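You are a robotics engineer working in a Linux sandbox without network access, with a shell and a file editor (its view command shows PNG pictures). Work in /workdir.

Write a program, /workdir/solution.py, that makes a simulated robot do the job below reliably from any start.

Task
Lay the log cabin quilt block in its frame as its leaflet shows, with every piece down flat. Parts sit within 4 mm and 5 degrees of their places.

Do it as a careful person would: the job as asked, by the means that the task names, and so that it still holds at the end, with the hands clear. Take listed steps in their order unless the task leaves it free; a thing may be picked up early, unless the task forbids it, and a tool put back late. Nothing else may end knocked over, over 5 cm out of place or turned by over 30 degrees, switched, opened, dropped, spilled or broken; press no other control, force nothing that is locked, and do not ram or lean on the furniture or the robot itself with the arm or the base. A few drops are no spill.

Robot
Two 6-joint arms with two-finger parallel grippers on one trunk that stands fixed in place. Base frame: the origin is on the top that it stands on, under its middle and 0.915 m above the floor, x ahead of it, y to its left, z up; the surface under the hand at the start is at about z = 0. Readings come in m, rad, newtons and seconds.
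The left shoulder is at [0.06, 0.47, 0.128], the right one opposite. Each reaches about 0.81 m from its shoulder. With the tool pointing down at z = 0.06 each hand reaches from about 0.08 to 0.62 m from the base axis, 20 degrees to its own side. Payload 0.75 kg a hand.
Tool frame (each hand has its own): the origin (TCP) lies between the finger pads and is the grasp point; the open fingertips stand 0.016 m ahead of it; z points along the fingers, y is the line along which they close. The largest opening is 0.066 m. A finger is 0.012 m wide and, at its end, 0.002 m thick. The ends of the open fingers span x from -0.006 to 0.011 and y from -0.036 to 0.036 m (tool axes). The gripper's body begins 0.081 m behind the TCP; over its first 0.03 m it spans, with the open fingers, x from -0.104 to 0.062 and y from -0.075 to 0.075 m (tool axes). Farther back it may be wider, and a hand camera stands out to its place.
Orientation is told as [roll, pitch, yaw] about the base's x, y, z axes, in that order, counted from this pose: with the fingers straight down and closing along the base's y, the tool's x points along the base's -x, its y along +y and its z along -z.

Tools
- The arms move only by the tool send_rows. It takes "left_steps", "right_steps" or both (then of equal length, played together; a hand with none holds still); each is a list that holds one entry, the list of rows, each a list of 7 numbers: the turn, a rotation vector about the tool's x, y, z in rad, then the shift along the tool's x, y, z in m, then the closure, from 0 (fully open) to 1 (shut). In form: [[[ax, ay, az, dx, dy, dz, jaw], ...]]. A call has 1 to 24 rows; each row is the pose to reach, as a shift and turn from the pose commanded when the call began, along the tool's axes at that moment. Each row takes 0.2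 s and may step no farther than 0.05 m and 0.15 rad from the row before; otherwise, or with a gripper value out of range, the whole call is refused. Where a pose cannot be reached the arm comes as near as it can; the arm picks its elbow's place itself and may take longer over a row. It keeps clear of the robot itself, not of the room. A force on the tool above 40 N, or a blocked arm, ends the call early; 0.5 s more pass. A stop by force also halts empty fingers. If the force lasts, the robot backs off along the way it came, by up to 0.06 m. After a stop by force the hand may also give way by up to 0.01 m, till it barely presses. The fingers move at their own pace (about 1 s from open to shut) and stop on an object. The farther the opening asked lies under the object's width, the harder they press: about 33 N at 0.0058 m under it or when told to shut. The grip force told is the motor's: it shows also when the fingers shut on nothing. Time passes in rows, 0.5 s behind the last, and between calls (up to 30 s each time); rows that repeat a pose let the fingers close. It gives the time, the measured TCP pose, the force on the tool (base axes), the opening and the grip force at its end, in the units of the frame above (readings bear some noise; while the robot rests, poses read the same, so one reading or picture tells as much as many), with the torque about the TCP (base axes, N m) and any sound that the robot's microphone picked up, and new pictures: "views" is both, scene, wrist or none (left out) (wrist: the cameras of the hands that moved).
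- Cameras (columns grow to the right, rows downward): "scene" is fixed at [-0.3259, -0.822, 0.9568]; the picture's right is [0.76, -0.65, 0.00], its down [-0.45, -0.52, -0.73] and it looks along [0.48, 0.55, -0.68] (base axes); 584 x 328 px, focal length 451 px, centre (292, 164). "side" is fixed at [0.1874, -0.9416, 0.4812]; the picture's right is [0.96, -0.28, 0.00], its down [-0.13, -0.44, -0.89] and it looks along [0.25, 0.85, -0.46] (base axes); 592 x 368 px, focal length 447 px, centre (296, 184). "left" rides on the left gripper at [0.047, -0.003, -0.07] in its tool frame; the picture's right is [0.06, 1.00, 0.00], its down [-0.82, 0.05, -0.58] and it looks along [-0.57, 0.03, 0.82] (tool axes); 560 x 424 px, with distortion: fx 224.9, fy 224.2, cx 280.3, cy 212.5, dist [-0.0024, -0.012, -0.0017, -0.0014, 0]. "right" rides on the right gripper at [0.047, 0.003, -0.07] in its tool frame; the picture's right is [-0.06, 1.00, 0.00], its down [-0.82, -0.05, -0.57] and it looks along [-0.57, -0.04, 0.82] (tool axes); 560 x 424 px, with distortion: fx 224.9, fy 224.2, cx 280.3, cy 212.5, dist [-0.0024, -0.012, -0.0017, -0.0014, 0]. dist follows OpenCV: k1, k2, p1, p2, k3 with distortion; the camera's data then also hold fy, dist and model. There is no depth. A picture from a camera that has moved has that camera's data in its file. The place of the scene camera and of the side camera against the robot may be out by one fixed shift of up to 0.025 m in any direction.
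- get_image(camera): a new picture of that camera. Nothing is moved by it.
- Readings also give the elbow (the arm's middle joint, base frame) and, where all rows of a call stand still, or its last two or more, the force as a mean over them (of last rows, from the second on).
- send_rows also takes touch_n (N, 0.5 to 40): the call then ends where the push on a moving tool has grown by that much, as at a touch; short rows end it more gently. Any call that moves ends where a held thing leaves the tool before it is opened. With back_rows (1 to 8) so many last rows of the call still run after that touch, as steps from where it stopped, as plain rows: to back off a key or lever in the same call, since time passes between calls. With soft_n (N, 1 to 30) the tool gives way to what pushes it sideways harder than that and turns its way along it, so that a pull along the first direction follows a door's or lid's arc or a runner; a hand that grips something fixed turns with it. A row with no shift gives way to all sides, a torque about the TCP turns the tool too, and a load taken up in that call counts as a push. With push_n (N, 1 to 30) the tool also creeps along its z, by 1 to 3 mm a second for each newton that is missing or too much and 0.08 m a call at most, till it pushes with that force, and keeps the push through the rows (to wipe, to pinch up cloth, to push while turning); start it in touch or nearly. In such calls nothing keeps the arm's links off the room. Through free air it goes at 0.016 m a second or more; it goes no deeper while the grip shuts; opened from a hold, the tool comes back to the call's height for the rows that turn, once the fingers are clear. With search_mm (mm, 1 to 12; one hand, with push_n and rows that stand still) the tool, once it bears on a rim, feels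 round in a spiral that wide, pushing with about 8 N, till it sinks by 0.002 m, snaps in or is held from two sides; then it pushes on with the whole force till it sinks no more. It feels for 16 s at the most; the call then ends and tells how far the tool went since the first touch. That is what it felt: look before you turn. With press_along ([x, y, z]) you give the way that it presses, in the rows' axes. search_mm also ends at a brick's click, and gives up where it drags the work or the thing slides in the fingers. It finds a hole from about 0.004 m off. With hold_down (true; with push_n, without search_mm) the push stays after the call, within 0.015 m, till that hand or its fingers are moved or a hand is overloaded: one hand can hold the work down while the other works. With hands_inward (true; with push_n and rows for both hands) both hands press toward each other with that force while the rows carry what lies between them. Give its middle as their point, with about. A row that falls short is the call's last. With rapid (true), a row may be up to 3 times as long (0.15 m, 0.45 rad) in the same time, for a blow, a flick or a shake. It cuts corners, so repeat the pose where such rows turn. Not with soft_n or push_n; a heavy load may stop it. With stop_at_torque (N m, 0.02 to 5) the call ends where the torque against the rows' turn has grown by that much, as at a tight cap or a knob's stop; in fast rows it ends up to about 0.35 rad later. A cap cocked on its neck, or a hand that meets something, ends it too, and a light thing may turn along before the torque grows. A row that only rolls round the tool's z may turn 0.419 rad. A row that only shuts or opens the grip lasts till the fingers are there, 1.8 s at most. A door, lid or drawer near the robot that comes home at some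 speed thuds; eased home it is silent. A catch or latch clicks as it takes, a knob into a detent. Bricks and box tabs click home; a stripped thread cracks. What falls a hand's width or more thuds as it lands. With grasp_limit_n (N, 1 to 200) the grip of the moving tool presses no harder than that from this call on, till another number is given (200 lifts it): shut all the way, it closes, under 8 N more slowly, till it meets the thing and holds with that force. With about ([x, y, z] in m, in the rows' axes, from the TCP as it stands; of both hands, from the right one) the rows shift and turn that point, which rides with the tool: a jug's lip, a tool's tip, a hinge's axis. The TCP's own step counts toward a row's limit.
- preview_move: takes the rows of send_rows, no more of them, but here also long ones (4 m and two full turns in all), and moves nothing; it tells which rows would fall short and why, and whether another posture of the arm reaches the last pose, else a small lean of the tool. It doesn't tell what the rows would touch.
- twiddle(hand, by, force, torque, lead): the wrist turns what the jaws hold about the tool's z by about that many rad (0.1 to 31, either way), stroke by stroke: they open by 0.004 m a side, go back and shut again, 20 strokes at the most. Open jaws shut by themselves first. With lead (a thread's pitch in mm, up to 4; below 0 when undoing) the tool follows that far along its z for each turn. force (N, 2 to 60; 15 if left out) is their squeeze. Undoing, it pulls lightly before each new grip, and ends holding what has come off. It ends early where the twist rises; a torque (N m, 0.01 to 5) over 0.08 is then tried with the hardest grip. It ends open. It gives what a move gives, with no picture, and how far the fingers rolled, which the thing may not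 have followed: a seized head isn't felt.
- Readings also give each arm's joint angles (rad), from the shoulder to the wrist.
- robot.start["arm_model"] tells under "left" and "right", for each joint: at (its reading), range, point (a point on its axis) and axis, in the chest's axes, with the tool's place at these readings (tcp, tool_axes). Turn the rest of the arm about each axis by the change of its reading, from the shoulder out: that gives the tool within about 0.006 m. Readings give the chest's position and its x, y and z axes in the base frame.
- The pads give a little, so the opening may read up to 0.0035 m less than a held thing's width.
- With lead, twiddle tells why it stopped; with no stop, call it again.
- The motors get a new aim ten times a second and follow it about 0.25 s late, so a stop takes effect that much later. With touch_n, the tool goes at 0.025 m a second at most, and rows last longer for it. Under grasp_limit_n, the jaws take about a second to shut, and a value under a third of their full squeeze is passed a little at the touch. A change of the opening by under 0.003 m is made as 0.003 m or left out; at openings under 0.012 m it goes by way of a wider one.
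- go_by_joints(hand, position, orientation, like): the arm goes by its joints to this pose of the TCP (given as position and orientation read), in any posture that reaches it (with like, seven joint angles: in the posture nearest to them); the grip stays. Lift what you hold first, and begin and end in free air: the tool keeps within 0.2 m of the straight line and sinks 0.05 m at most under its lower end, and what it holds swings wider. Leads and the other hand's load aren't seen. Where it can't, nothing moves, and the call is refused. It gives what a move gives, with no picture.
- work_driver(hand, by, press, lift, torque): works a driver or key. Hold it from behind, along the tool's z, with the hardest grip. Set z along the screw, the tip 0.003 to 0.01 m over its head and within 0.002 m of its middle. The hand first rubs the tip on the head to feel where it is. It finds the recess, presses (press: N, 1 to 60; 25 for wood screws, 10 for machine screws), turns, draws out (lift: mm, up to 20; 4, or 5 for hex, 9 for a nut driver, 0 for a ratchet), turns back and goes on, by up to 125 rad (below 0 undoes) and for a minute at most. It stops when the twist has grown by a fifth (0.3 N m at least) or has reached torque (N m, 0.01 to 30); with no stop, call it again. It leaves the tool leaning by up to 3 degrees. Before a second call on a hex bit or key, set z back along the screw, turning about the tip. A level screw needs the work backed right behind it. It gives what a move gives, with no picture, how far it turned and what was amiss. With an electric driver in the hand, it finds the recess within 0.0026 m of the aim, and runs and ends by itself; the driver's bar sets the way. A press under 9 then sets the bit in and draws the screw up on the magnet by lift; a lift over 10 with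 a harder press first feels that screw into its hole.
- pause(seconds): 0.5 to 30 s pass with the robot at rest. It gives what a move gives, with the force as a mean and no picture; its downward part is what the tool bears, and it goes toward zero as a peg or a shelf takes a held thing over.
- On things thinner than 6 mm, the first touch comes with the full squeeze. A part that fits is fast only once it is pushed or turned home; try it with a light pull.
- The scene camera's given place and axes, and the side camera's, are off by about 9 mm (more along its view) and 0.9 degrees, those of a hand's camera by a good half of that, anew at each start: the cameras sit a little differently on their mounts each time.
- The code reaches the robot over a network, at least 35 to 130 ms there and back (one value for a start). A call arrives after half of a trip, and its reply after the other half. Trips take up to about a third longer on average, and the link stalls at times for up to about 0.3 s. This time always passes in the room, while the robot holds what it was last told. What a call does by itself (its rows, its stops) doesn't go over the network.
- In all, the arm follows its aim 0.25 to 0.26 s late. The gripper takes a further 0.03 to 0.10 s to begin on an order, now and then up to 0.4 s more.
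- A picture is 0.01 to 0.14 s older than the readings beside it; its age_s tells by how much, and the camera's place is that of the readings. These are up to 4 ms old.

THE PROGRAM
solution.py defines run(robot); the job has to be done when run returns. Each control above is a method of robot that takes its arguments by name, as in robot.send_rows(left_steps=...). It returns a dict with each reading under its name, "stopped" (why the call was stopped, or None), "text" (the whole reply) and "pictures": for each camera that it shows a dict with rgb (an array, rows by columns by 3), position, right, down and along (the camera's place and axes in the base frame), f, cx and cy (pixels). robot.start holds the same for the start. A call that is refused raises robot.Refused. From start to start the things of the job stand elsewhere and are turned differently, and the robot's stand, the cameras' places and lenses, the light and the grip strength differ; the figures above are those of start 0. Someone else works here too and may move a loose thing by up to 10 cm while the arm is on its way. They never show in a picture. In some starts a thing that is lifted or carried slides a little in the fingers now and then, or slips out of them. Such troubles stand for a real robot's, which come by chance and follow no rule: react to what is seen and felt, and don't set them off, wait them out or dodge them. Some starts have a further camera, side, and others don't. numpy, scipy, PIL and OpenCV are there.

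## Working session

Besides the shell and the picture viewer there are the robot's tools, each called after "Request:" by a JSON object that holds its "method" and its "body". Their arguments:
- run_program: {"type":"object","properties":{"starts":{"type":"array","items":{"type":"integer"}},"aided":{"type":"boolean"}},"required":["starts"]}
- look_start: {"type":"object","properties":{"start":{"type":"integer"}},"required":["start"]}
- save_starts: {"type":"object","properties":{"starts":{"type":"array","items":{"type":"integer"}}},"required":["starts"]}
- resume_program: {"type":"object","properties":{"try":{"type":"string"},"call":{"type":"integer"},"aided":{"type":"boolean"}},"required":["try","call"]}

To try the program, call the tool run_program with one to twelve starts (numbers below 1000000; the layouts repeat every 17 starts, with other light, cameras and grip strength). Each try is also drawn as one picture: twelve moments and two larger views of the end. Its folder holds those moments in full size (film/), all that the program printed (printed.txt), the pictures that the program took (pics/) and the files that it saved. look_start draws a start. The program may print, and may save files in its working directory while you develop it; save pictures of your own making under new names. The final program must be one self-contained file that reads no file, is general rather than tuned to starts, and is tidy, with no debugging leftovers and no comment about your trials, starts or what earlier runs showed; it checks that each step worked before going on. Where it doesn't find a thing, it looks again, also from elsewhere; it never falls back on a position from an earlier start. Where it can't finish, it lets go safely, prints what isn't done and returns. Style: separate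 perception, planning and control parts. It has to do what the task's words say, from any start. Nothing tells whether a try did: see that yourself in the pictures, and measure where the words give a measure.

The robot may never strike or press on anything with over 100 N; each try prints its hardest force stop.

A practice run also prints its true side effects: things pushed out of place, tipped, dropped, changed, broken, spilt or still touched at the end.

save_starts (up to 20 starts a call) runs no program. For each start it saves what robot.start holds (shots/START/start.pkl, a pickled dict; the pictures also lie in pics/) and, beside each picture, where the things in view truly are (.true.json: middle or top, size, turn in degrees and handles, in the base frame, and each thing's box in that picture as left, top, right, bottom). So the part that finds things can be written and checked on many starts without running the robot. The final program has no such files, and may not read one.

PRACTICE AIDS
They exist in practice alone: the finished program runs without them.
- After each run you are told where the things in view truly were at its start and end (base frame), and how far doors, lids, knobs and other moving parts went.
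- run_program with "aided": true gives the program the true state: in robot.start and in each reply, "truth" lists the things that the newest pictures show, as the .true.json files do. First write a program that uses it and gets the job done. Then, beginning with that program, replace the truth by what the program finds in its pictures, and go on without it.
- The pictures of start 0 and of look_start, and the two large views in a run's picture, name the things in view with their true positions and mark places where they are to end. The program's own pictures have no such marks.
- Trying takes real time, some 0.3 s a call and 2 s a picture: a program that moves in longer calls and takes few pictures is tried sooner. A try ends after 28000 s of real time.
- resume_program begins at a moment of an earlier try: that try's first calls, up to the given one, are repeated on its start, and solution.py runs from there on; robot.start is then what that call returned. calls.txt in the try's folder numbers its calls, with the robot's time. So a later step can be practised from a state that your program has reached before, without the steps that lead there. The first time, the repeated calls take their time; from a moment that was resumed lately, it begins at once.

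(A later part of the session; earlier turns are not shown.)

```bash
cd /workdir; cat src/3_scene.py
```

```text
class HandCamera:
    """Turns the robot's replies into pictures, once it knows how it sits on the hand."""

    def __init__(self, start, calibration):
        self.calibration, self.side = calibration, calibration.chain.side
        data = start['pictures'][self.side]
        axes = Rotation.from_matrix(np.c_[data['right'], data['down'], data['along']]).as_matrix()
        self.mount = inv(read_tool(start, self.side) @ Calibration.PADS) @ pose(data['position'], axes)
        self.white = table_white(data['rgb'])

    def picture(self, reply):
        picture = Picture(reply['pictures'][self.side], self.white, self.calibration,
                          self.calibration.chain.angles_in(reply), self.mount)
        picture.hide_fingers(reply[self.side + '_opening'])
        return picture

    def calibrate(self, replies):
        self.white = np.median([table_white(reply['pictures'][self.side]['rgb']) for reply in replies], axis=0)
        views = [(self.picture(reply), reply[self.side + '_opening']) for reply in replies]
        mount, share = calibrate_mount(views, self.mount)
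        if share > 0.7:
            self.mount = mount
        return share > 0.7


class TopView:
    """What a picture shows, laid out as seen from straight above, for matching outlines."""

    def __init__(self, picture, step):
        self.picture, self.step = picture, step
        eye, ahead = picture.camera[:3, 3], picture.camera[:3, 2]
        axis = self._axis(max(0.3, 1.1 * eye[2]))
        self.grid = eye[:2] + eye[2] * ahead[:2] + np.dstack(np.meshgrid(axis, axis, indexing='ij'))

    def _axis(self, radius):
        return np.arange(-(radius // self.step), radius // self.step + 1) * self.step

    def layer(self, image, height):
        return sample(image, self.picture.project(np.dstack([self.grid, np.full(self.grid.shape[:2], height)])))

    def matches(self, terms, radius, period, count):
        """The best (score, position, yaw) in the work area for a sum of terms (layer, stencil(x, y), weight)."""
        x, y = np.meshgrid(self._axis(radius), self._axis(radius), indexing='ij')
        yaws = np.arange(-period / 2, period / 2, 5 * DEG)
        scores = np.zeros((len(yaws),) + self.grid.shape[:2], np.float32)
        for score, cos, sin in zip(scores, np.cos(yaws), np.sin(yaws)):
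            for layer, stencil, weight in terms:
                kernel = np.float32(stencil(abs(cos * x + sin * y), abs(cos * y - sin * x)))
                score += cv2.filter2D(layer, -1, weight * kernel / kernel.sum(), borderType=cv2.BORDER_CONSTANT)
        ahead, aside = np.moveaxis(self.grid, 2, 0)
        best = scores.max(0) * (WORK_DEPTH[0] < ahead) * (ahead < WORK_DEPTH[1]) * (abs(aside) < WORK_WIDTH)
        peaks = np.argwhere((best == cv2.dilate(best, np.ones((9, 9)))) & (best > 0.25))
        return [(best[row, column], self.grid[row, column], yaws[scores[:, row, column].argmax()])
                for row, column in sorted(peaks, key=lambda peak: -best[tuple(peak)])[:count]]


def frame_candidates(picture):
    """Poses at which a square of dark rim shows, the camera being a little higher or lower."""
    def band(inner, outer):
        return lambda x, y: (inner <= np.maximum(x, y)) & (np.maximum(x, y) < outer)

    view, eye, found = TopView(picture, 4 * MM), picture.camera[:3, 3], []
    for scale in (0.93, 1, 1.07):
        rim, wood = (view.layer(picture.likeness(material) * picture.clear, eye[2] - scale * (eye[2] - RIM_TOP))
                     for material in ('rim', 'wood'))
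        terms = [(rim, band(OPENING, OUTSIDE), 1), (rim, band(OUTSIDE + 6 * MM, OUTSIDE + 20 * MM), -0.5),
                 (rim, band(OPENING - 20 * MM, OPENING - 6 * MM), -0.5), (wood, band(0, OPENING), 0.3)]
        found += [(score, level((*eye[:2] + (position - eye[:2]) / scale, 0), yaw))
                  for score, position, yaw in view.matches(terms, 0.19, np.pi / 2, 1)]
    return [placement for _, placement in sorted(found, key=lambda match: -match[0])]


def piece_candidates(picture, piece, base, bodies):
    """Poses at which the piece's colour fills its outline, if it lies at the height base.  A pale piece
    also stands out by being lighter than what is around it."""
    unexplained = picture.clear.copy()
    for body in bodies:
        if body.boxes[0].material == piece.colour:
            cv2.fillPoly(unexplained, [np.int32(picture.outline(body))], 0)
    if (picture.likeness(piece.colour) * unexplained).sum() < 80:
        return []
    view = TopView(picture, 3 * MM)
    length, width, height = piece.size
    levels = (base + 0.2 * height, base + height)
    clear = np.minimum(*(view.layer(unexplained, z) for z in levels))
    filled = np.minimum(*(view.layer(picture.likeness(piece.colour), z) for z in levels)) * clear

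    def inside(x, y, margin=0.0):
        return (x < length / 2 + margin) & (y < width / 2 + margin)

    lightness = 2 * (piece.colour in PALE) * view.layer(picture.lightness * picture.clear, base + height)
    around = filled + 0.3 * (1 - clear) + lightness
    terms = [(1.5 * filled - 0.5 * clear + lightness, inside, 1),
             (around, lambda x, y: inside(x, y, 12 * MM) & (y > width / 2 + 3 * MM), -0.5),
             (around, lambda x, y: inside(x, y, 12 * MM) & (x > length / 2 + 3 * MM) & (y < width / 2), -0.5)]
    return [level((*position, base + height / 2), yaw)
            for _, position, yaw in view.matches(terms, length / 2 + 25 * MM, np.pi, 3)]


class Scene:
    """Where the frame and the pieces are.  Each picture refines that and the arms' calibration."""

    NEARBY = 0.08       # how far a calibration's remainder holds

    def __init__(self, calibrations):
        self.frame = Frame()
        self.pieces = [Piece(entry) for entry in PATTERN]
        self.held = None
        self.belief = Belief([*calibrations, self.frame, *self.pieces])
        for calibration in calibrations:
            self.belief.loosen({calibration: np.diag(Calibration.SPREAD)})
        self._viewpoints = {}

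    def bodies(self):
        return [body for body in [self.frame] + self.pieces if body.pose is not None and body is not self.held]

    def on_frame(self):
        return [body for body in self.bodies() if body.on_frame]

    def unsettle(self, body, own):
        self.belief.unsettle(body, own, self.on_frame() if body is self.frame else ())

    def put(self, piece, placement, own, witness):
        """Notes the piece at a new pose, which a picture or an arm tells within a spread."""
        self.belief.put(piece, placement, own, witness)
        piece.on_frame = self.by_frame(placement, within=0)

    def by_frame(self, placement, within=45 * MM):
        return (self.frame.pose is not None and
                abs(apply(inv(self.frame.pose), placement[:3, 3])[:2]).max() < OUTSIDE + within)

    def forget_around(self, tool):
        for piece in self.pieces:
            if piece in self.bodies() and not piece.on_frame and norm(difference(piece.pose, tool)[:2]) < 0.2:
                piece.lose()

    def enter(self, picture):
        """Lets the calibration's remainder fade with the way from that camera's last picture."""
        calibration = picture.calibration
        step = difference(picture.tool, self._viewpoints.get(calibration, picture.tool))
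        self._viewpoints[calibration] = picture.tool
        kept = np.ones(Calibration.UNKNOWNS)
        kept[Calibration.REMAINDER] = 0.95 * np.exp(-(norm(step[:3]) + 0.1 * norm(step[3:])) / self.NEARBY)
        calibration.estimate = calibration.estimate * kept
        self.belief.fade(calibration, kept)
        self.belief.loosen({calibration: np.diag(np.sqrt(1 - kept ** 2) * Calibration.SPREAD)})
        picture.place()

    def follow_frame(self, picture, *unsettled, anew=False):
        """Aligns the frame and what rests on it, but for the unsettled pieces, with the picture.
        Tells whether they are there: anew the picture has to prove that, else only not to gainsay it."""
        group = [body for body in self.on_frame() if body not in unsettled]
        fit = Fit(self.belief, picture, self.bodies(), group).search(*group).refine()
        support = fit.support(*group)
        length, share = (500, 0.75) if anew else (120, 0.5)
        confirmed = support.length > length and support.edges > max(share, 1.15 - support.colour)
        return fit.conclude(confirmed) or (support.length < 180 and not anew)

    def _fit_alone(self, picture, piece, guess, own):
        """Aligns the piece's edges with the picture, leaving all else as it is."""
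        bodies = [body for body in self.bodies() if body is not piece] + [piece]
        return Fit(Belief([piece]).put(piece, guess, own), picture, bodies, [piece]).search(piece).refine()

    def _follow_print(self, picture, piece):
        """Aligns the piece by its print, if that shows near by, and then by its edges."""
        placement = piece.print.locate(picture, piece.pose) if piece.print else None
        if placement is not None:
            self._fit_alone(picture, piece, placement, piece.freedom(0.6, 0.4, 0.8, 1.2))
        return placement is not None

    def follow_piece(self, picture, piece):
        """Aligns the piece with the picture, and tells whether it is about where it was."""
        if self._follow_print(picture, piece):
            self.put(piece, piece.pose, piece.freedom(0.5, 0.3, 0.7, 0.7), picture)
            return True
        fit = Fit(self.belief, picture, self.bodies(), [piece]).search(piece).refine()
        return fit.conclude(fit.support(piece).confirms(ends=1, share=0.6))

    def follow_held(self, picture, grip):
        """The held piece's pose in the tool frame, or None if it is not about where grip says.  If no end
        shows in a second grip either, that is put down to the light, not to a slide."""
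        piece = self.held
        piece.pose = picture.tool @ grip
        if not self._follow_print(picture, piece):
            fit = self._fit_alone(picture, piece, piece.pose, piece.freedom(1, 0.7, 2, 2))
            if not fit.support(piece).confirms(ends=0 if piece.retaken else 1, share=0.6):
                piece.retaken = True
                return None
        picture.hide_piece(piece)
        return inv(picture.tool) @ piece.pose

    def shows(self, picture, piece):
        """Whether the piece's top is in view and has its colour."""
        pixels = picture.project(apply(piece.pose, (np.mgrid[-0.4:0.4:9j, -0.3:0.3:3j, 0.5:1].reshape(3, -1).T
                                                    * piece.size)))
        bodies = self.bodies()
        mine = faces_seen(picture, bodies, pixels) == face_label(bodies.index(piece), piece.colour, 2, 1)
        pixels = pixels[mine & (sample(picture.clear, pixels) > 0.99)]
        return len(pixels) > 3 and sample(picture.likeness(piece.colour), pixels).mean() > 0.4

    def highest(self):
        return max([RIM_TOP] + [apply(piece.pose, piece.points())[:, 2].max()
                                for piece in self.bodies() if piece is not self.frame])

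    def clearance(self, points, but, traces=True):
        """How far the points keep from the table, from the bodies and from where lost pieces were last."""
        places = {piece: piece.trace for piece in self.pieces if traces and piece.pose is None}
        places.update({body: body.pose for body in self.bodies()})
        return min([points[:, 2].min()] +
                   [(abs(apply(inv(place), points) - box.centre) - box.half).max(1).min()
                    for body, place in places.items() if body is not but and place is not None for box in body.boxes])

    def clutter(self, picture, points):
        """The share of the points at which the picture shows a piece's colour, but the model no piece."""
        pixels = picture.project(points)
        free = (faces_seen(picture, self.bodies(), pixels) < 0) * sample(picture.clear * picture.tinted, pixels)
        colours = {piece.colour for piece in self.pieces if not piece.laid}
        return np.mean(free * np.max([sample(picture.likeness(colour), pixels) for colour in colours], axis=0))

    def find_frame(self, picture):
        """Looks for the frame all over the picture; what rests on it goes along."""
        frame = self.frame
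        before = {body: body.pose for body in self.on_frame()}
        last = before.get(frame, pose())
        for candidate in frame_candidates(picture):
            frame.pose = level(candidate[:3, 3], yaw_of(last) + wrap(yaw_of(candidate) - yaw_of(last), np.pi / 2))
            for body in before:
                body.pose = frame.pose @ inv(last) @ before[body]
            self.unsettle(frame, spread(8, 0, 0, 3))
            if self.follow_frame(picture, anew=True):
                return True
        frame.pose = None
        for body in before:
            body.pose = before[body]
        return False

    def _candidates(self, picture, piece, base, glimpse):
        """Level poses at the height base where the piece may be; if it has been glimpsed, only near there.
        On a piece of its own colour it yields no candidate, so where it fell is one."""
        found, hint = piece_candidates(picture, piece, base, self.bodies()), glimpse
        if glimpse is not None:
            found = [each for each in found if norm(difference(each, glimpse)[:2]) < 40 * MM + piece.size[0] / 5]
        elif base > RIM_TOP:
            hint = piece.trace
        return found + ([] if hint is None else [level((*hint[:2, 3], base + piece.size[2] / 2), yaw_of(hint))])

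    def _could_rest(self, piece):
        points = apply(piece.pose, piece.points(25))
        return (self.clearance(points, but=piece, traces=False) > -4 * MM
                and self.clearance(points, but=piece) < TRAY_LIP + 4 * MM)

    def _find(self, picture, piece, glimpse, turns, bases, own, ends, share):
        """Notes the piece at the best confirmed pose and gives its merit, 0 if there is none.  The fits begin
        at the candidates for the heights in bases; turns tells per posture how it may be turned there."""
        fits = []
        piece.print = None
        for posture in turns:
            piece.pose, piece.posture = None, posture
            candidates = [each for base in bases for each in self._candidates(picture, piece, base, glimpse)]
            for candidate, change in product(candidates, turns[posture]):
                support = self._fit_alone(picture, piece, candidate @ change, own).support(piece)
                if support.confirms(ends, share) and self._could_rest(piece):
                    fits.append((support.merit - 0.05 * abs(np.sin(2 * tilt_of(piece.pose))), piece.pose, posture))
        merit, piece.pose, piece.posture = max(fits, key=itemgetter(0), default=(0, None, FLAT))
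        if fits:
            self.put(piece, piece.pose, own / 2, picture)
        return merit

    def find_on_tray(self, picture, piece, ends, glimpse=None):
        """Looks for the piece, lying flat on a tray."""
        own = piece.freedom(6, 5, 6, 0)
        return self._find(picture, piece, glimpse, {FLAT: [pose()]}, [TRAY_FLOOR], own, ends, share=0.8)

    def find_missing(self, picture):
        """Looks for all that are missing.  What may be a part of a missing longer log is only a trace."""
        missing = set()
        for piece in self.pieces:
            if piece.pose is None:
                if piece.tumbles or not self.find_on_tray(picture, piece, ends=2):
                    missing.add(piece.colour)
                elif piece.colour in missing:
                    piece.lose()

    def find_anyhow(self, picture, piece, ends, share, glimpse=None):
        """Looks for the piece, leaning or on any face.  A log that is about as high as wide would be taken
        for lying on its side too easily, so that is tried only once its top is known."""
        length, width, height = piece.shape
        steps = range(8) if piece.tumbles or abs(width - height) > 3 * MM else (0, 1, -1)
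        rolls = [spin(x=step * np.pi / 8) for step in steps]
        if length == width:                         # it may stand on a corner in its seat
            turns = {FLAT: [spin(z=yaw * DEG) @ spin(y=pitch * DEG) @ roll
                            for yaw, pitch, roll in product((0, 90), (0, 25, -25), rolls)]}
        else:
            pitch = np.arcsin(35 * MM / length)     # one end rests on other pieces
            turns = {FLAT: rolls + [spin(y=sign * pitch) @ roll for sign in (1, -1) for roll in rolls[::4]]}
            if length < 4 * width:
                turns[ON_END] = [spin(z=step * np.pi / 4) for step in range(4)]
        bases = np.array([5, 18, 31, 44]) * MM
        found = self._find(picture, piece, glimpse, turns, bases, spread(5, 6, 9, 4), ends, share)
        if found and piece.posture == FLAT:
            quarters = max(range(4), key=lambda count: (piece.pose @ spin(x=count * np.pi / 2))[2, 2])
            piece.pose, piece.posture = piece.pose @ spin(x=quarters * np.pi / 2), (FLAT, ON_SIDE)[quarters % 2]
        return found

    def _mistaken(self, picture, piece, merit):
        """Whether a missing piece of the same colour fits clearly better where this one was found."""
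        placement, piece.pose = piece.pose, None
        for twin in self.pieces:
            if twin.colour == piece.colour and twin.pose is None and twin is not piece:
                if (self.find_on_tray(picture, twin, ends=2, glimpse=placement) > merit + 0.08
                        and norm(difference(twin.pose, placement)[:2]) < 20 * MM):
                    return True
                twin.pose = None
        piece.pose = placement
        return False

    def find_closely(self, picture, piece, glimpse):
        """Looks for the piece in a picture from just above where it was glimpsed."""
        for find in (self.find_on_tray, partial(self.find_anyhow, share=0.8)):
            merit = find(picture, piece, ends=1, glimpse=glimpse)
            if merit and (self._mistaken(picture, piece, merit) or self.recognise(picture, piece)):
                return

    def recognise(self, picture, piece):
        """Gets to know the face of the piece that is up, and tells whether that is its top."""
        if piece.tumbles:
            upright = piece.pose @ shift(z=(piece.size[2] - piece.shape[2]) / 2)
            for yaw in np.arange(0, 2 * np.pi, piece.top.period):
                placement = piece.top.locate(picture, upright @ spin(z=yaw))
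                if placement is not None:
                    piece.pose, piece.print, piece.posture, piece.tumbles = placement, piece.top, FLAT, 0
                    break
        piece.print = piece.print or Print(picture, piece)
        if not piece.tumbles and piece.posture == FLAT:
            piece.top = piece.print
        return not piece.tumbles
```

```bash
cd /workdir; cat src/5_planning.py | head -340
```

```text
# ======================================================================================
# Planning
# ======================================================================================

CLEAR_HEIGHT = 62 * MM      # what travels stays above this at least
FARTHEST_GRIP = 0.40        # farther ahead the hand would meet what stands behind the work
NEAREST_VIEW = 0.155        # nearer, the hand's camera would meet the robot
NEAREST_LEAN = 0.28         # nearer, a hand that leans outward folds its arm up
SHALLOW_GRIP = 5.4 * MM     # so deep the fingers reach down a log beside a wall
STEEPEST_GRIP = 25 * DEG    # a hand that leans more would meet the piece's neighbours
LOOKOUTS = ((0.17, 0.05), (0.28, 0.06), (0.16, 0.22), (0.29, 0.22), (0.32, 0.4), (0.19, 0.42))     # ahead, aside
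ATTEMPTS = 12               # per step


class Unfinished(Exception):
    """The job cannot be completed."""


class FrameLost(Mishap):
    """The frame has to be looked for from higher up."""


class BadGrip(Mishap):
    """The held piece has to be put down and taken anew."""


def flip_toward(aim, yaw, period):
    """The turn by whole periods that brings the yaw nearest to the aim."""
    return spin(z=period * np.round((aim - yaw) / period))


# The middle's offset along the seat, the wider gap to the outer wall, the height of the higher
# end's underside, and how far that lies above the other's.
Misfit = namedtuple('Misfit', 'along gap height slant')


class Seat:
    """Where a piece lies once all before it are pushed outward, and the walls around it.

    Its x points to the end that goes in first, the one with the higher wall; side tells which way
    along its y the outer wall is, and is 0 for the hearth.
    """

    def __init__(self, piece, walls):
        """walls maps (axis, sign) to the distance and top of the free space's wall; it is updated."""
        self.size = length, width, height = piece.size
        self.period = piece.period
        along = int(abs(piece.place[0, 0]) < 0.5)
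        across, side = 1 - along, int(np.sign(piece.place[1 - along, 3]))
        end = max((1, -1), key=lambda sign: walls[along, sign][1])
        self.first_wall, self.last_wall = walls[along, end][1], walls[along, -end][1]
        self.outer_wall = walls[across, side or 1][1]
        self.slack = walls[along, 1][0] + walls[along, -1][0] - length
        centre = np.array([(walls[axis, 1][0] - walls[axis, -1][0]) / 2 for axis in (0, 1)])
        if side:
            centre[across] = side * (walls[across, side][0] - width / 2)
            walls[across, side] = (walls[across, side][0] - width, FLOOR + height)
        self.pose = level((*centre, 0), along * np.pi / 2 + (end < 0) * np.pi)
        self.side = side * np.sign(self.pose[across, 1])

    def at(self, along, outward, first_end, last_end):
        """A pose in the frame's axes: off the seat's middle, its ends' undersides at these heights."""
        return (self.pose @ shift(along, outward * self.side, (first_end + last_end) / 2)
                @ spin(y=np.arcsin((last_end - first_end) / self.size[0])) @ shift(z=self.size[2] / 2))

    def lowest(self, depth):
        """How low the piece's underside can go before fingers that hold it so deep meet the wall."""
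        return max(FLOOR + 1 * MM, self.outer_wall + 2.2 * MM + depth - self.size[2])

    def way_in(self, lowest):
        """The poses that lead from above the seat to between its walls, and last down to the lowest.

        A log dips one end in, well clear of the walls, and slides up to that end's wall; that
        brings the other end clear, so it can go down level.  The hearth goes straight down.
        """
        within = max(lowest, self.last_wall - 5 * MM)
        if not self.side:
            return [self.at(0, 0, height, height) for height in (self.first_wall + 3 * MM, within, lowest)]
        first, last = self.first_wall - 4.5 * MM, self.last_wall + 3.5 * MM
        back, ahead, inward = self.slack / 2 - 4.5 * MM, 3 * MM - self.slack / 2, -4 * MM
        return [self.at(back, inward, first + 9.5 * MM, last + 9.5 * MM), self.at(back, inward, first, last),
                self.at(ahead, inward, first, last), self.at(ahead, inward, within, within),
                self.at(ahead, inward, lowest, lowest)]

    def misfit(self, placement):
        """How a piece at a pose in the frame's axes is off the seat."""
        placement = inv(self.pose) @ placement
        ends = apply(placement @ flip_toward(0, yaw_of(placement), self.period),
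                     np.array([(1, 0, -1), (-1, 0, -1)]) * self.size / 2)
        gaps = -ends[:, 1] * self.side if self.side else abs(ends[:, 1])
        return Misfit(abs(ends[:, 0].mean()), gaps.max(), ends[:, 2].max(), np.ptp(ends[:, 2]))

    def holds(self, placement):
        """Whether a piece at that pose in the frame's axes is laid."""
        misfit = self.misfit(placement)
        return (misfit.height < FLOOR + 3 * MM and misfit.along < self.slack / 2 + 1.5 * MM
                and misfit.gap < (1.5 if self.side else 3) * MM)


Grasp = namedtuple('Grasp', 'merit room tool opening depth')


def finger_room(opening):
    """Points that fill the lower part of both fingers, in the tool frame."""
    up, along, out, side = np.meshgrid(np.arange(0, 41, 5) * MM, (0, 0.5, 1), (0, 0.5, 1), (1, -1))
    return np.stack([-4.75 * MM - 0.37 * up + along * (9.5 * MM + 0.57 * up),
                     side * (opening / 2 + out * (3.1 * MM + 0.43 * up)), FINGERTIP - up], -1).reshape(-1, 3)


def hold_along(piece, placement):
    """Where along its x the piece is best taken: at its middle, unless that is too far ahead."""
    return np.clip(min(0, FARTHEST_GRIP - placement[0, 3]) * placement[0, 0], -piece.size[0] / 4, piece.size[0] / 4)


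def grasp_for(scene, chain, piece, pictures, way=(0, 0, 0)):
    """The grasp, for the piece shifted by a way, that is as deep, as near the middle and as wide open as
    the neighbours allow, both the known ones and those that only the pictures show.  It leans with the
    piece as far as the arm can."""
    length, width, height = piece.size
    flip = flip_toward(yaw_of(pictures[-1].tool @ FINGERS_DOWN), yaw_of(piece.pose), piece.period)
    placement = shift(*way) @ piece.pose @ flip
    best = hold_along(piece, placement)
    others = [along for along in np.linspace(-0.35, 0.35, 11) * (length - 10 * MM)
              if apply(placement, (along, 0, 0))[0] < FARTHEST_GRIP]
    for steepest in np.linspace(STEEPEST_GRIP, 0, 6):
        righting = turn(unit(np.cross(placement[2, :3], (0, 0, -1))) * max(0, tilt_of(placement) - steepest))
        if chain.reaches(placement @ pose(rotation=righting) @ shift(z=height / 2 + 30 * MM) @ FINGERS_DOWN):
            break
    depths, plays = (min(11 * MM, 0.6 * height), 6 * MM), (8 * MM, 5 * MM, 3 * MM)
    if piece.snags:         # something unknown, such as a tray's lip, is close by
        depths, plays = [SHALLOW_GRIP], [3.5 * MM]
    options = []
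    for along, depth, play in product([best] + others, depths, plays):
        tool = placement @ pose((along, 0, 0), righting) @ shift(z=height / 2 + FINGERTIP - depth) @ FINGERS_DOWN
        opening = min(width + 2 * play, Arm.WIDEST)
        fingers = apply(tool, finger_room(opening))
        room = min(scene.clearance(fingers, but=piece), 2.5 * MM)
        doubt = max(scene.clutter(picture, fingers) for picture in pictures)
        merit = 10 * room + depth + play - 0.2 * abs(along - best) - ramp(doubt, 0.03, 0.12) * 40 * MM
        options.append(Grasp(merit, room, tool, opening, depth))
    return max(options, key=itemgetter(0))


def drag_for(scene, chain, piece, picture):
    """The way by which to drag the piece, if the fingers have no room beside it; else None.  Where it is
    not known what is in their way, that leads toward the frame, next time from it, and past it if need be."""
    too_low = piece.pose[2, 3] + piece.size[2] / 2 < TRAY_LIP + 3.5 * MM     # to be taken above a tray's lip
    stuck = piece.snags >= (1 if too_low else 2)
    here = grasp_for(scene, chain, piece, [picture])
    if here.room > -1 * MM and not stuck:
        return None
    lengthways, sideways = unit(here.tool[:3, :2].T * (1, 1, 0))
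    sideways *= np.copysign(1, sideways @ difference(scene.frame.pose, piece.pose)[:3]) * (1 if piece.snags % 2 else -1)
    steps = product(range(-160, 161, 40), [10]) if stuck else product([0], (12, 8, 4, -4, -8, -12))
    options = []
    for along, across in np.array(list(steps)) * MM:
        way = along * lengthways + across * sideways
        if not along or NEAREST_VIEW < piece.pose[0, 3] + way[0] < FARTHEST_GRIP - 30 * MM:
            lifted = apply(piece.pose, piece.points(25)) + way + (0, 0, piece.size[2] / 2)
            crowding = min(scene.clearance(lifted, but=piece), 0)
            merit = grasp_for(scene, chain, piece, [picture], way).merit
            options.append((merit + 3 * crowding + 0.2 * across - 0.1 * abs(along), way))
    merit, way = max(options, key=itemgetter(0))
    return way if stuck or merit > here.merit + 10 * MM else None


class Hand:
    """An arm with its camera."""

    def __init__(self, robot, side):
        self.arm = Arm(robot, side)
        self.camera = HandCamera(robot.start, self.arm.calibration)
        self.outward = 1 if side == 'left' else -1
        self.easy_yaw = -30 * DEG * self.outward
        self.home = self.station(0.2, 0.22) if side == 'left' else self.station(0.24, 0.37)
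        self.parked = False

    def station(self, ahead, aside, height=0.3):
        return self.arm.chain.drawn_in(shift(ahead, aside * self.outward, height) @ FINGERS_DOWN)

    def easiest(self, piece, placement, grip=FINGERS_DOWN):
        """The turn of the piece into itself that spares the wrist, for a pose and a grip."""
        return flip_toward(self.easy_yaw, yaw_of(placement @ inv(grip) @ FINGERS_DOWN), piece.period)

    def reaches(self, piece, placement):
        """Whether it can carry the piece to above that pose."""
        return self.arm.chain.reaches(shift(*placement[:2, 3], CLEAR_HEIGHT + piece.size[2] + 8 * MM) @ FINGERS_DOWN)


class Job:
    JOLT = spread(0.8, 0, 0, 0.4)       # how far the loose frame slides at a touch

    def __init__(self, robot):
        self.left, self.right = self.hands = Hand(robot, 'left'), Hand(robot, 'right')
        self.scene = Scene([hand.arm.calibration for hand in self.hands])
        walls = {(axis, sign): (OPENING, RIM_TOP) for axis in (0, 1) for sign in (1, -1)}
        self.seats = {piece: Seat(piece, walls) for piece in self.scene.pieces}
        self.active = self.right    # the hand that moved last
        self.holder = None          # the hand that holds scene.held
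        self.grip = None            # that piece's pose in its tool frame
        self.origin = None          # where it was taken from
        self.flip = None            # and which way round it is to be put down

    # ---- getting about ----

    def rise(self, hand, tool):
        """How far the hand has to rise from a pose to pass over the work with what it holds."""
        lowest = tool[2, 3] - FINGERTIP - 10 * MM
        if hand is self.holder:
            lowest = apply(tool @ self.grip, self.scene.held.points())[:, 2].min()
        return max(0, max(CLEAR_HEIGHT, self.scene.highest() + 7 * MM) - lowest)

    def aloft(self, hand, tool):
        return hand.arm.chain.drawn_in(shift(z=self.rise(hand, tool)) @ tool)

    def travel(self, hand, goal):
        """Goes up, over and down to the goal, the other hand having made way."""
        for other in self.hands:
            if other is not hand:
                self.park(other)
        self.active, hand.parked = hand, False
        self._fly(hand, goal)

    def _fly(self, hand, goal):
        low = [tool for tool in (hand.arm.tool, goal) if self.rise(hand, tool) > 4 * MM]
        hand.arm.move(*(self.aloft(hand, tool) for tool in low), goal)

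    def park(self, hand):
        if not hand.parked:
            self._fly(hand, hand.home)
            hand.parked = True

    # ---- looking ----

    def picture(self, hand):
        """A new picture.  If the hand holds a piece, it also tells how the piece sits."""
        picture = hand.camera.picture(hand.arm.photograph())
        self.scene.enter(picture)
        if hand is self.holder:
            self.check_hold()
            grip = self.scene.follow_held(picture, self.grip)
            if grip is None:
                raise BadGrip(f'the {self.scene.held.name} is not seen in the fingers')
            self.grip = grip
        return picture

    def see_frame(self, picture, *unsettled):
        scene = self.scene
        if not scene.follow_frame(picture, *unsettled):
            scene.unsettle(scene.frame, spread(5, 0, 0, 2))
            if not scene.follow_frame(picture, *unsettled, anew=True):
                raise FrameLost('the frame is not where it was')

    def see_piece(self, hand, piece, own):
        """Looks at a piece that may have shifted by a spread.  Gives the picture."""
        scene, picture = self.scene, self.picture(hand)
        if scene.by_frame(piece.pose):
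            self.see_frame(picture, piece)
        scene.unsettle(piece, own)
        if not scene.follow_piece(picture, piece):
            piece.lose()
            raise Mishap(f'the {piece.name} is not where it was')
        scene.recognise(picture, piece)
        return picture

    def find_frame(self, hand):
        for ahead, aside in ((0.19, 0.05), (0.28, 0.12), (0.19, 0.22), (0.3, 0.3)):
            self.travel(hand, hand.station(ahead, aside, 0.25))
            if self.scene.find_frame(self.picture(hand)):
                return
        raise Unfinished('the frame is not to be found')

    def calibrate(self, hand):
        for aside in (0.05, 0.2, 0.3):
            hand.arm.set_fingers(25 * MM, wait=False)
            self.travel(hand, hand.station(0.19, aside, 0.25))
            narrow = hand.arm.photograph()
            hand.arm.set_fingers(Arm.WIDEST)
            if hand.camera.calibrate([narrow, hand.arm.photograph()]):
                return
        raise Unfinished(f'the {hand.arm.side} camera does not show the fingers')

    def survey(self, hand):
        """Gets to know the hand's camera, the frame and the pieces on the hand's own tray."""
        self.calibrate(hand)
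        self.find_frame(hand)
        self.park(hand)
        self.scene.find_missing(self.picture(hand))

    def hover(self, hand, piece, placement):
        """Goes to where all of the piece shows, if it lies at that pose."""
        length, _, height = piece.size
        over = level(placement[:3, 3], yaw_of(placement @ hand.easiest(piece, placement)))
        view = over @ shift(-max(0, length / 2 - 25 * MM), 0, height / 2 + 66 * MM) @ FINGERS_DOWN
        self.travel(hand, self.aloft(hand, shift(x=min(0, FARTHEST_GRIP - view[0, 3])) @ view))

    def spot(self, hand, piece):
        """Whether the piece shows from where the hand is; what is doubtful gets a closer look."""
        scene, picture = self.scene, self.picture(hand)
        scene.find_missing(picture)
        if piece.pose is None and scene.find_anyhow(picture, piece, ends=0, share=0.6):
            glimpse, piece.pose = piece.pose, None
            if hand.reaches(piece, glimpse):
                self.hover(hand, piece, glimpse)
                picture = self.picture(hand)
                if scene.by_frame(glimpse):
                    self.see_frame(picture)
                scene.find_closely(picture, piece, glimpse)
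        return piece.pose is not None

    def search(self, piece):
        """Looks over the table, first where the piece was last, until it is found."""
        near = [hand for hand in self.hands if piece.trace is not None and hand.reaches(piece, piece.trace)]
        for hand in sorted(self.hands, key=lambda hand: (hand not in near, hand is not self.active)):
            stations = [hand.home] + [hand.station(*place, 0.22) for place in LOOKOUTS]
            if hand in near:
                ahead, aside = piece.trace[:2, 3] * (1, hand.outward)
                stations.insert(0, hand.station(np.clip(ahead - 0.03, 0.16, 0.34), aside, 0.18))
            for station in stations:
                hand.arm.set_fingers(Arm.WIDEST, wait=False)
                self.travel(hand, station)
                if self.spot(hand, piece):
                    return
        raise Unfinished(f'the {piece.name} is not to be found')

    # ---- taking and putting ----

    def seat_of(self, piece):
        return self.scene.frame.pose @ self.seats[piece].pose

    def free_place(self, hand, piece):
        """The outermost place on the hand's tray that is known to be free, if there is one."""
        places = [each.footing for each in self.scene.pieces
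                  if each.footing is not None and (each.laid or each is piece) and hand.reaches(piece, each.footing)]
        return max(places, key=lambda place: place[1, 3] * hand.outward, default=None)

    def can_go_on(self, hand, piece):
        """Whether the hand gets to where the piece goes next, and not far across, where it is unsteady."""
```

```bash
cd /workdir; sed -n 341,660p src/5_planning.py
```

```text
        if piece.overturned:
            return self.free_place(hand, piece) is not None
        seat = self.seat_of(piece)
        return hand.reaches(piece, seat) and seat[1, 3] * hand.outward > -0.05

    def hand_for(self, piece):
        able = [hand for hand in (self.right, self.left) if hand.reaches(piece, piece.pose)]
        if not able:
            raise Unfinished(f'the {piece.name} is out of reach')
        return max(able, key=lambda hand: self.can_go_on(hand, piece))

    def look_over(self, hand, piece):
        hand.arm.set_fingers(piece.size[1] + 16 * MM, wait=False)
        self.hover(hand, piece, piece.pose)
        return self.see_piece(hand, piece, piece.freedom(2, 2, 0.5, 0))

    def drag(self, hand, piece, way):
        """Presses the shut fingers on the piece and drags it by a way, and by as much more as the arm yields."""
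        arm = hand.arm
        top = apply(piece.pose, (hold_along(piece, piece.pose), 0, piece.size[2] / 2))
        touching = level(top - way / 3, yaw_of(arm.tool @ FINGERS_DOWN)) @ shift(z=FINGERTIP) @ FINGERS_DOWN
        pressing = shift(z=-4 * MM) @ touching
        arm.set_fingers(0)
        arm.move(shift(z=10 * MM) @ touching, within=1.5 * MM)
        arm.move(pressing, shift(*way + 3 * MM * unit(way)) @ pressing, pace=Arm.GENTLE)
        arm.move(shift(z=10 * MM) @ arm.tool, pace=Arm.GENTLE)
        piece.pose = shift(*way) @ piece.pose
        self.scene.unsettle(piece, piece.freedom(2, 4, 0, 0))
        if self.scene.by_frame(piece.pose):
            self.scene.unsettle(self.scene.frame, 3 * self.JOLT)

    def reach_down(self, hand, piece, grasp):
        """Lowers the open fingers around the piece."""
        arm = hand.arm
        if abs(arm.opening - grasp.opening) > 3 * MM:
            arm.set_fingers(grasp.opening)
        arm.move(grasp.tool @ shift(z=-grasp.depth - 4 * MM), pace=Arm.SLOW)
        if self.scene.by_frame(piece.pose):
            self.scene.unsettle(self.scene.frame, self.JOLT / 2)
        arm.move(grasp.tool, pace=Arm.GENTLE)
        if difference(arm.tool, grasp.tool)[2] > 3.5 * MM:
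            raise Mishap(f'the fingers do not get down beside the {piece.name}')
        arm.settle(grasp.tool, within=1 * MM)

    def pick(self, hand, piece):
        arm, scene = hand.arm, self.scene
        picture = self.look_over(hand, piece)
        way = drag_for(scene, arm.chain, piece, picture)
        if way is not None:
            self.drag(hand, piece, way)
            picture = self.look_over(hand, piece)
        grasp = grasp_for(scene, arm.chain, piece, [picture])
        arm.move(grasp.tool @ shift(z=-grasp.depth - 10 * MM))
        closer = self.see_piece(hand, piece, piece.freedom(0.5, 0.5, 0, 0))
        grasp = grasp_for(scene, arm.chain, piece, [picture, closer])
        self.origin = piece.pose
        if piece.footing is None:
            yaw = wrap(yaw_of(piece.pose), piece.period)
            piece.footing = level(piece.pose[:3, 3] - (0, 0, piece.size[2] / 2), yaw)
        piece.snags += 1
        self.reach_down(hand, piece, grasp)
        self.take(hand, piece)
        piece.snags = 0
        arm.move(self.aloft(hand, arm.tool), pace=Arm.SLOW)
        self.check_hold()

    def take(self, hand, piece):
        """Shuts the fingers on the piece, which brings it into their middle and square to them."""
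        grip = inv(hand.arm.tool) @ piece.pose
        side = grip[:3, abs(grip[1, :2]).argmax()]
        self.grip = displaced(grip, np.r_[0, -grip[1, 3], 0, np.cross(side, (0, np.sign(side[1]), 0))])
        self.holder, self.scene.held = hand, piece
        piece.on_frame = False
        hand.arm.set_fingers(piece.size[1] - 7 * MM)
        self.check_hold()

    def holds(self):
        return -4.5 * MM < self.holder.arm.opening - self.scene.held.size[1] < 2 * MM

    def check_hold(self):
        if not self.holds():
            raise Mishap(f'the {self.scene.held.name} is not in the fingers')

    def let_go(self, base, play=6 * MM):
        """Opens the fingers, so that the piece settles on the height base."""
        arm, piece = self.holder.arm, self.scene.held
        placement = arm.tool @ self.grip
        self.scene.put(piece, level((*placement[:2, 3], base + piece.size[2] / 2), yaw_of(placement)),
                       piece.freedom(1.5, 1.5, 0, 0), arm)
        self.holder = self.scene.held = None
        arm.set_fingers(piece.size[1] + 2 * play)

    def give_up_hold(self, play):
        """Opens the fingers a little, not knowing where the piece will be found."""
        arm, piece = self.holder.arm, self.scene.held
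        piece.pose = arm.tool @ self.grip
        piece.lose()
        self.holder = self.scene.held = None
        arm.set_fingers(arm.opening + 2 * play)

    def standing(self):
        """The held piece's pose over a place, the way round that it is held."""
        piece = self.scene.held
        return shift(z=piece.size[2] / 2) @ flip_toward(0, yaw_of(inv(self.grip) @ FINGERS_DOWN), piece.period)

    def set_down(self):
        """Puts the held piece on a free place, or else back to where it was taken from."""
        hand, piece = self.holder, self.scene.held
        place = self.free_place(hand, piece)
        rest = self.origin if place is None else place @ self.standing()
        tool = shift(z=1 * MM) @ rest @ inv(self.grip)
        self.travel(hand, self.aloft(hand, tool))
        hand.arm.move(tool, pace=Arm.SLOW)
        self.let_go(rest[2, 3] - piece.size[2] / 2)

    def tool_for(self, placement):
        """The tool's pose that brings the held piece to a pose in the frame's axes."""
        return self.scene.frame.pose @ placement @ self.flip @ inv(self.grip)

    def line_up(self, hand, placement, within):
        """Brings the held piece from behind, where the frame shows best, to a pose above it."""
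        self.flip = hand.easiest(self.scene.held, self.scene.frame.pose @ placement, self.grip)
        tool = self.tool_for(placement)
        behind = tool @ shift(x=60 * MM)
        behind[0, 3] = max(behind[0, 3], min(tool[0, 3], NEAREST_VIEW))
        self.travel(hand, self.aloft(hand, behind))
        for _ in range(6):
            self.see_frame(self.picture(hand))
            miss = difference(self.tool_for(placement), hand.arm.tool)
            if max(abs(miss[:3]).max(), abs(miss[3:]).max() * self.scene.held.size[0] / 2) < within:
                return
            hand.arm.move(self.tool_for(placement), pace=Arm.SLOW, within=within * 0.6)
        raise Mishap(f'the {self.scene.held.name} does not line up')

    def way_in(self, piece):
        seat = self.seats[piece]
        return seat.way_in(seat.lowest(piece.size[2] / 2 - apply(inv(self.grip), (0, 0, FINGERTIP))[2]))

    def held_misfit(self, hand, piece):
        """Looks how the held piece is off its seat, after it may have touched the frame."""
        self.scene.unsettle(self.scene.frame, self.JOLT)
        self.see_frame(self.picture(hand))
        return self.seats[piece].misfit(inv(self.scene.frame.pose) @ hand.arm.tool @ self.grip)

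    def ease(self, hand, piece, *placements):
        """Moves the held piece gently through poses in the frame's axes.  Gives its misfit."""
        hand.arm.move(*map(self.tool_for, placements), pace=Arm.GENTLE)
        misfit = self.held_misfit(hand, piece)
        if misfit.height > self.seats[piece].misfit(placements[-1]).height + 3.5 * MM:
            raise Mishap(f'the {piece.name} does not go down')
        return misfit

    def push_out(self, hand, piece):
        """Lets the log settle, takes it by its very top, so that the fingers clear the outer wall,
        and slides it to that wall."""
        arm, seat = hand.arm, self.seats[piece]
        self.let_go(FLOOR, play=2 * MM)
        excess = FLOOR + piece.size[2] - apply(arm.tool, (0, 0, FINGERTIP))[2] - SHALLOW_GRIP
        if abs(excess) > 1.1 * MM:
            arm.move(shift(z=excess) @ arm.tool, pace=Arm.GENTLE)
        self.take(hand, piece)
        if self.held_misfit(hand, piece).slant > (2.6 if seat.last_wall == RIM_TOP else 4.5) * MM:
            raise Mishap(f'an end of the {piece.name} is caught on the wall')
        for push in (1.5 * MM, 2 * MM, 3 * MM):
            if self.ease(hand, piece, seat.at(0, push, FLOOR, FLOOR)).gap < 0.7 * MM:
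                break

    def insert(self, hand, piece):
        """Lowers the held piece into its seat and lets go."""
        is_log = bool(self.seats[piece].side)
        self.line_up(hand, self.way_in(piece)[0], (2.5 if is_log else 1.3) * MM)
        self.ease(hand, piece, *self.way_in(piece)[1:-1])
        hand.arm.move(self.tool_for(self.way_in(piece)[-1]), pace=Arm.GENTLE)
        if is_log:
            self.push_out(hand, piece)
        self.let_go(FLOOR)
        self.scene.unsettle(self.scene.frame, self.JOLT)

    def hand_on(self, hand, piece):
        """Rests the piece where both hands reach it: on the first log, or else beside the frame.  The
        second log would hardly show on the first, so it goes on the frame's floor."""
        frame, (first, second) = self.scene.frame, self.scene.pieces[:2]
        spots = [(-45 * MM, FLOOR)] * (piece is second) + [(5 * MM, FLOOR + first.size[2])] * first.laid
        spots.append((55 * MM, 0))
        for outward, base in spots:
            rest = self.seats[first].at(0, outward, base, base) @ shift(z=(piece.size[2] - first.shape[2]) / 2)
            if all(each.reaches(piece, frame.pose @ rest) for each in self.hands):
                self.line_up(hand, shift(z=20 * MM) @ rest, 3 * MM)
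                hand.arm.move(self.tool_for(shift(z=5 * MM) @ rest), self.tool_for(shift(z=0.5 * MM) @ rest),
                              pace=2 * Arm.GENTLE)
                self.let_go(base)
                self.scene.unsettle(frame, self.JOLT)
                return
        raise Unfinished(f'the {piece.name} cannot be handed on')

    def turn_over(self, hand, piece):
        """Stands the held piece on an edge and tips it outward onto its next face."""
        arm, out, (_, width, height) = hand.arm, hand.outward, piece.size
        place = self.free_place(hand, piece)
        edge = place @ shift(np.clip(NEAREST_LEAN - place[0, 3], 0, 25 * MM), -out * height / 2, -1.5 * MM)
        tipped = edge @ spin(x=-out * 50 * DEG) @ shift(y=-out * width / 2) @ self.standing()
        self.travel(hand, self.aloft(hand, tipped @ inv(self.grip)))
        self.picture(hand)
        tool = tipped @ inv(self.grip)
        arm.move(shift(z=10 * MM) @ tool, pace=Arm.SLOW, within=1.5 * MM)
        arm.move(tool, pace=Arm.GENTLE)
        self.give_up_hold(play=1.7 * MM)
        tool = shift(*place[:3, :3] @ (0, out * 18 * MM, 3 * MM)) @ tool
        arm.move(tool, tool @ shift(z=-50 * MM), pace=2 * Arm.GENTLE)

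    def seated(self, piece):
        return (piece.on_frame and not piece.overturned
                and self.seats[piece].holds(inv(self.scene.frame.pose) @ piece.pose))

    def check(self, hand, piece):
        """Looks whether the piece lies flat in its seat."""
        self.hover(hand, piece, piece.pose)
        picture = self.see_piece(hand, piece, piece.freedom(0.5, 0.5, 2, 2))
        if not self.seated(piece):
            raise Mishap(f'the {piece.name} does not sit well')
        flat = level((*piece.pose[:2, 3], FLOOR + piece.size[2] / 2), yaw_of(piece.pose))
        self.scene.put(piece, flat, piece.freedom(0.5, 0.4, 0, 0), picture)
        piece.laid = True

    # ---- the whole ----

    def lay(self, piece):
        """Takes the piece from wherever it is to its seat, by way of the other hand if need be."""
        for _ in range(9):
            if self.holder is None:
                if piece.pose is None:
                    self.search(piece)
                if self.seated(piece):
                    return self.check(self.active, piece)
                self.pick(self.hand_for(piece), piece)
            if not self.can_go_on(self.holder, piece):
                self.hand_on(self.holder, piece)
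            elif piece.overturned:
                self.turn_over(self.holder, piece)
            else:
                self.insert(self.holder, piece)
                return self.check(self.active, piece)
        raise Mishap(f'the {piece.name} does not get upright into a hand that reaches its seat')

    def recover(self, mishap):
        """Gets back to a state from which a step can begin."""
        stopped = [hand for hand in self.hands if hand.arm.command is None]
        if stopped:
            for hand in sorted(self.hands, key=lambda hand: hand not in stopped):   # a stop shifts both commands
                hand.arm.regain(self.rise(hand, hand.arm.tool), hand.easy_yaw + np.array([-90, 90]) * DEG)
        for hand in stopped:
            self.scene.forget_around(hand.arm.tool)     # what it met may not be where it was seen
        if self.holder and not self.holds():
            self.give_up_hold(play=4 * MM)
        if self.holder and isinstance(mishap, (BadGrip, OutOfReach)):
            self.set_down()
        if isinstance(mishap, FrameLost):
            self.find_frame(self.active)

    def persist(self, step, *arguments):
        """Does a step, and does it again after each mishap."""
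        mishap = None
        for _ in range(ATTEMPTS):
            try:
                self.recover(mishap)
                return step(*arguments)
            except Mishap as trouble:
                print(f'Mishap: {trouble}.')
                mishap = trouble
        raise Unfinished(mishap)

    def inspect(self):
        """Looks over the finished block until it has seen every piece in it."""
        hand, unseen = self.right, self.scene.pieces
        hand.arm.set_fingers(Arm.WIDEST, wait=False)
        for back, aside in ((0.06, 0), (0.02, 0.05), (0.02, -0.05)):
            self.travel(hand, hand.arm.chain.drawn_in(self.scene.frame.pose @ shift(-back, aside, 0.22) @ FINGERS_DOWN))
            picture = self.picture(hand)
            self.see_frame(picture)
            unseen = [piece for piece in unseen if not (self.scene.shows(picture, piece) and self.seated(piece))]
            if not unseen:
                return
        for piece in unseen:
            piece.laid = False
        raise Unfinished('the last look does not show every piece in its seat')

    def work(self):
        for hand in (self.right, self.left):
            self.persist(self.survey, hand)
        for piece in self.scene.pieces:
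            self.persist(self.lay, piece)
        self.persist(self.inspect)

    def leave(self):
        if self.holder:
            self.set_down()
        for hand in self.hands:
            self.park(hand)


def run(robot):
    job = Job(robot)
    try:
        job.work()
        print('The quilt block is laid.')
    except Unfinished as reason:
        missing = ', '.join(piece.name for piece in job.scene.pieces if not piece.laid)
        print(f'Not done, as {reason}.  Not laid: {missing or "nothing"}.')
    try:
        job.persist(job.leave)
    except Unfinished as reason:
        print(f'The hands are not clear, as {reason}.')
```

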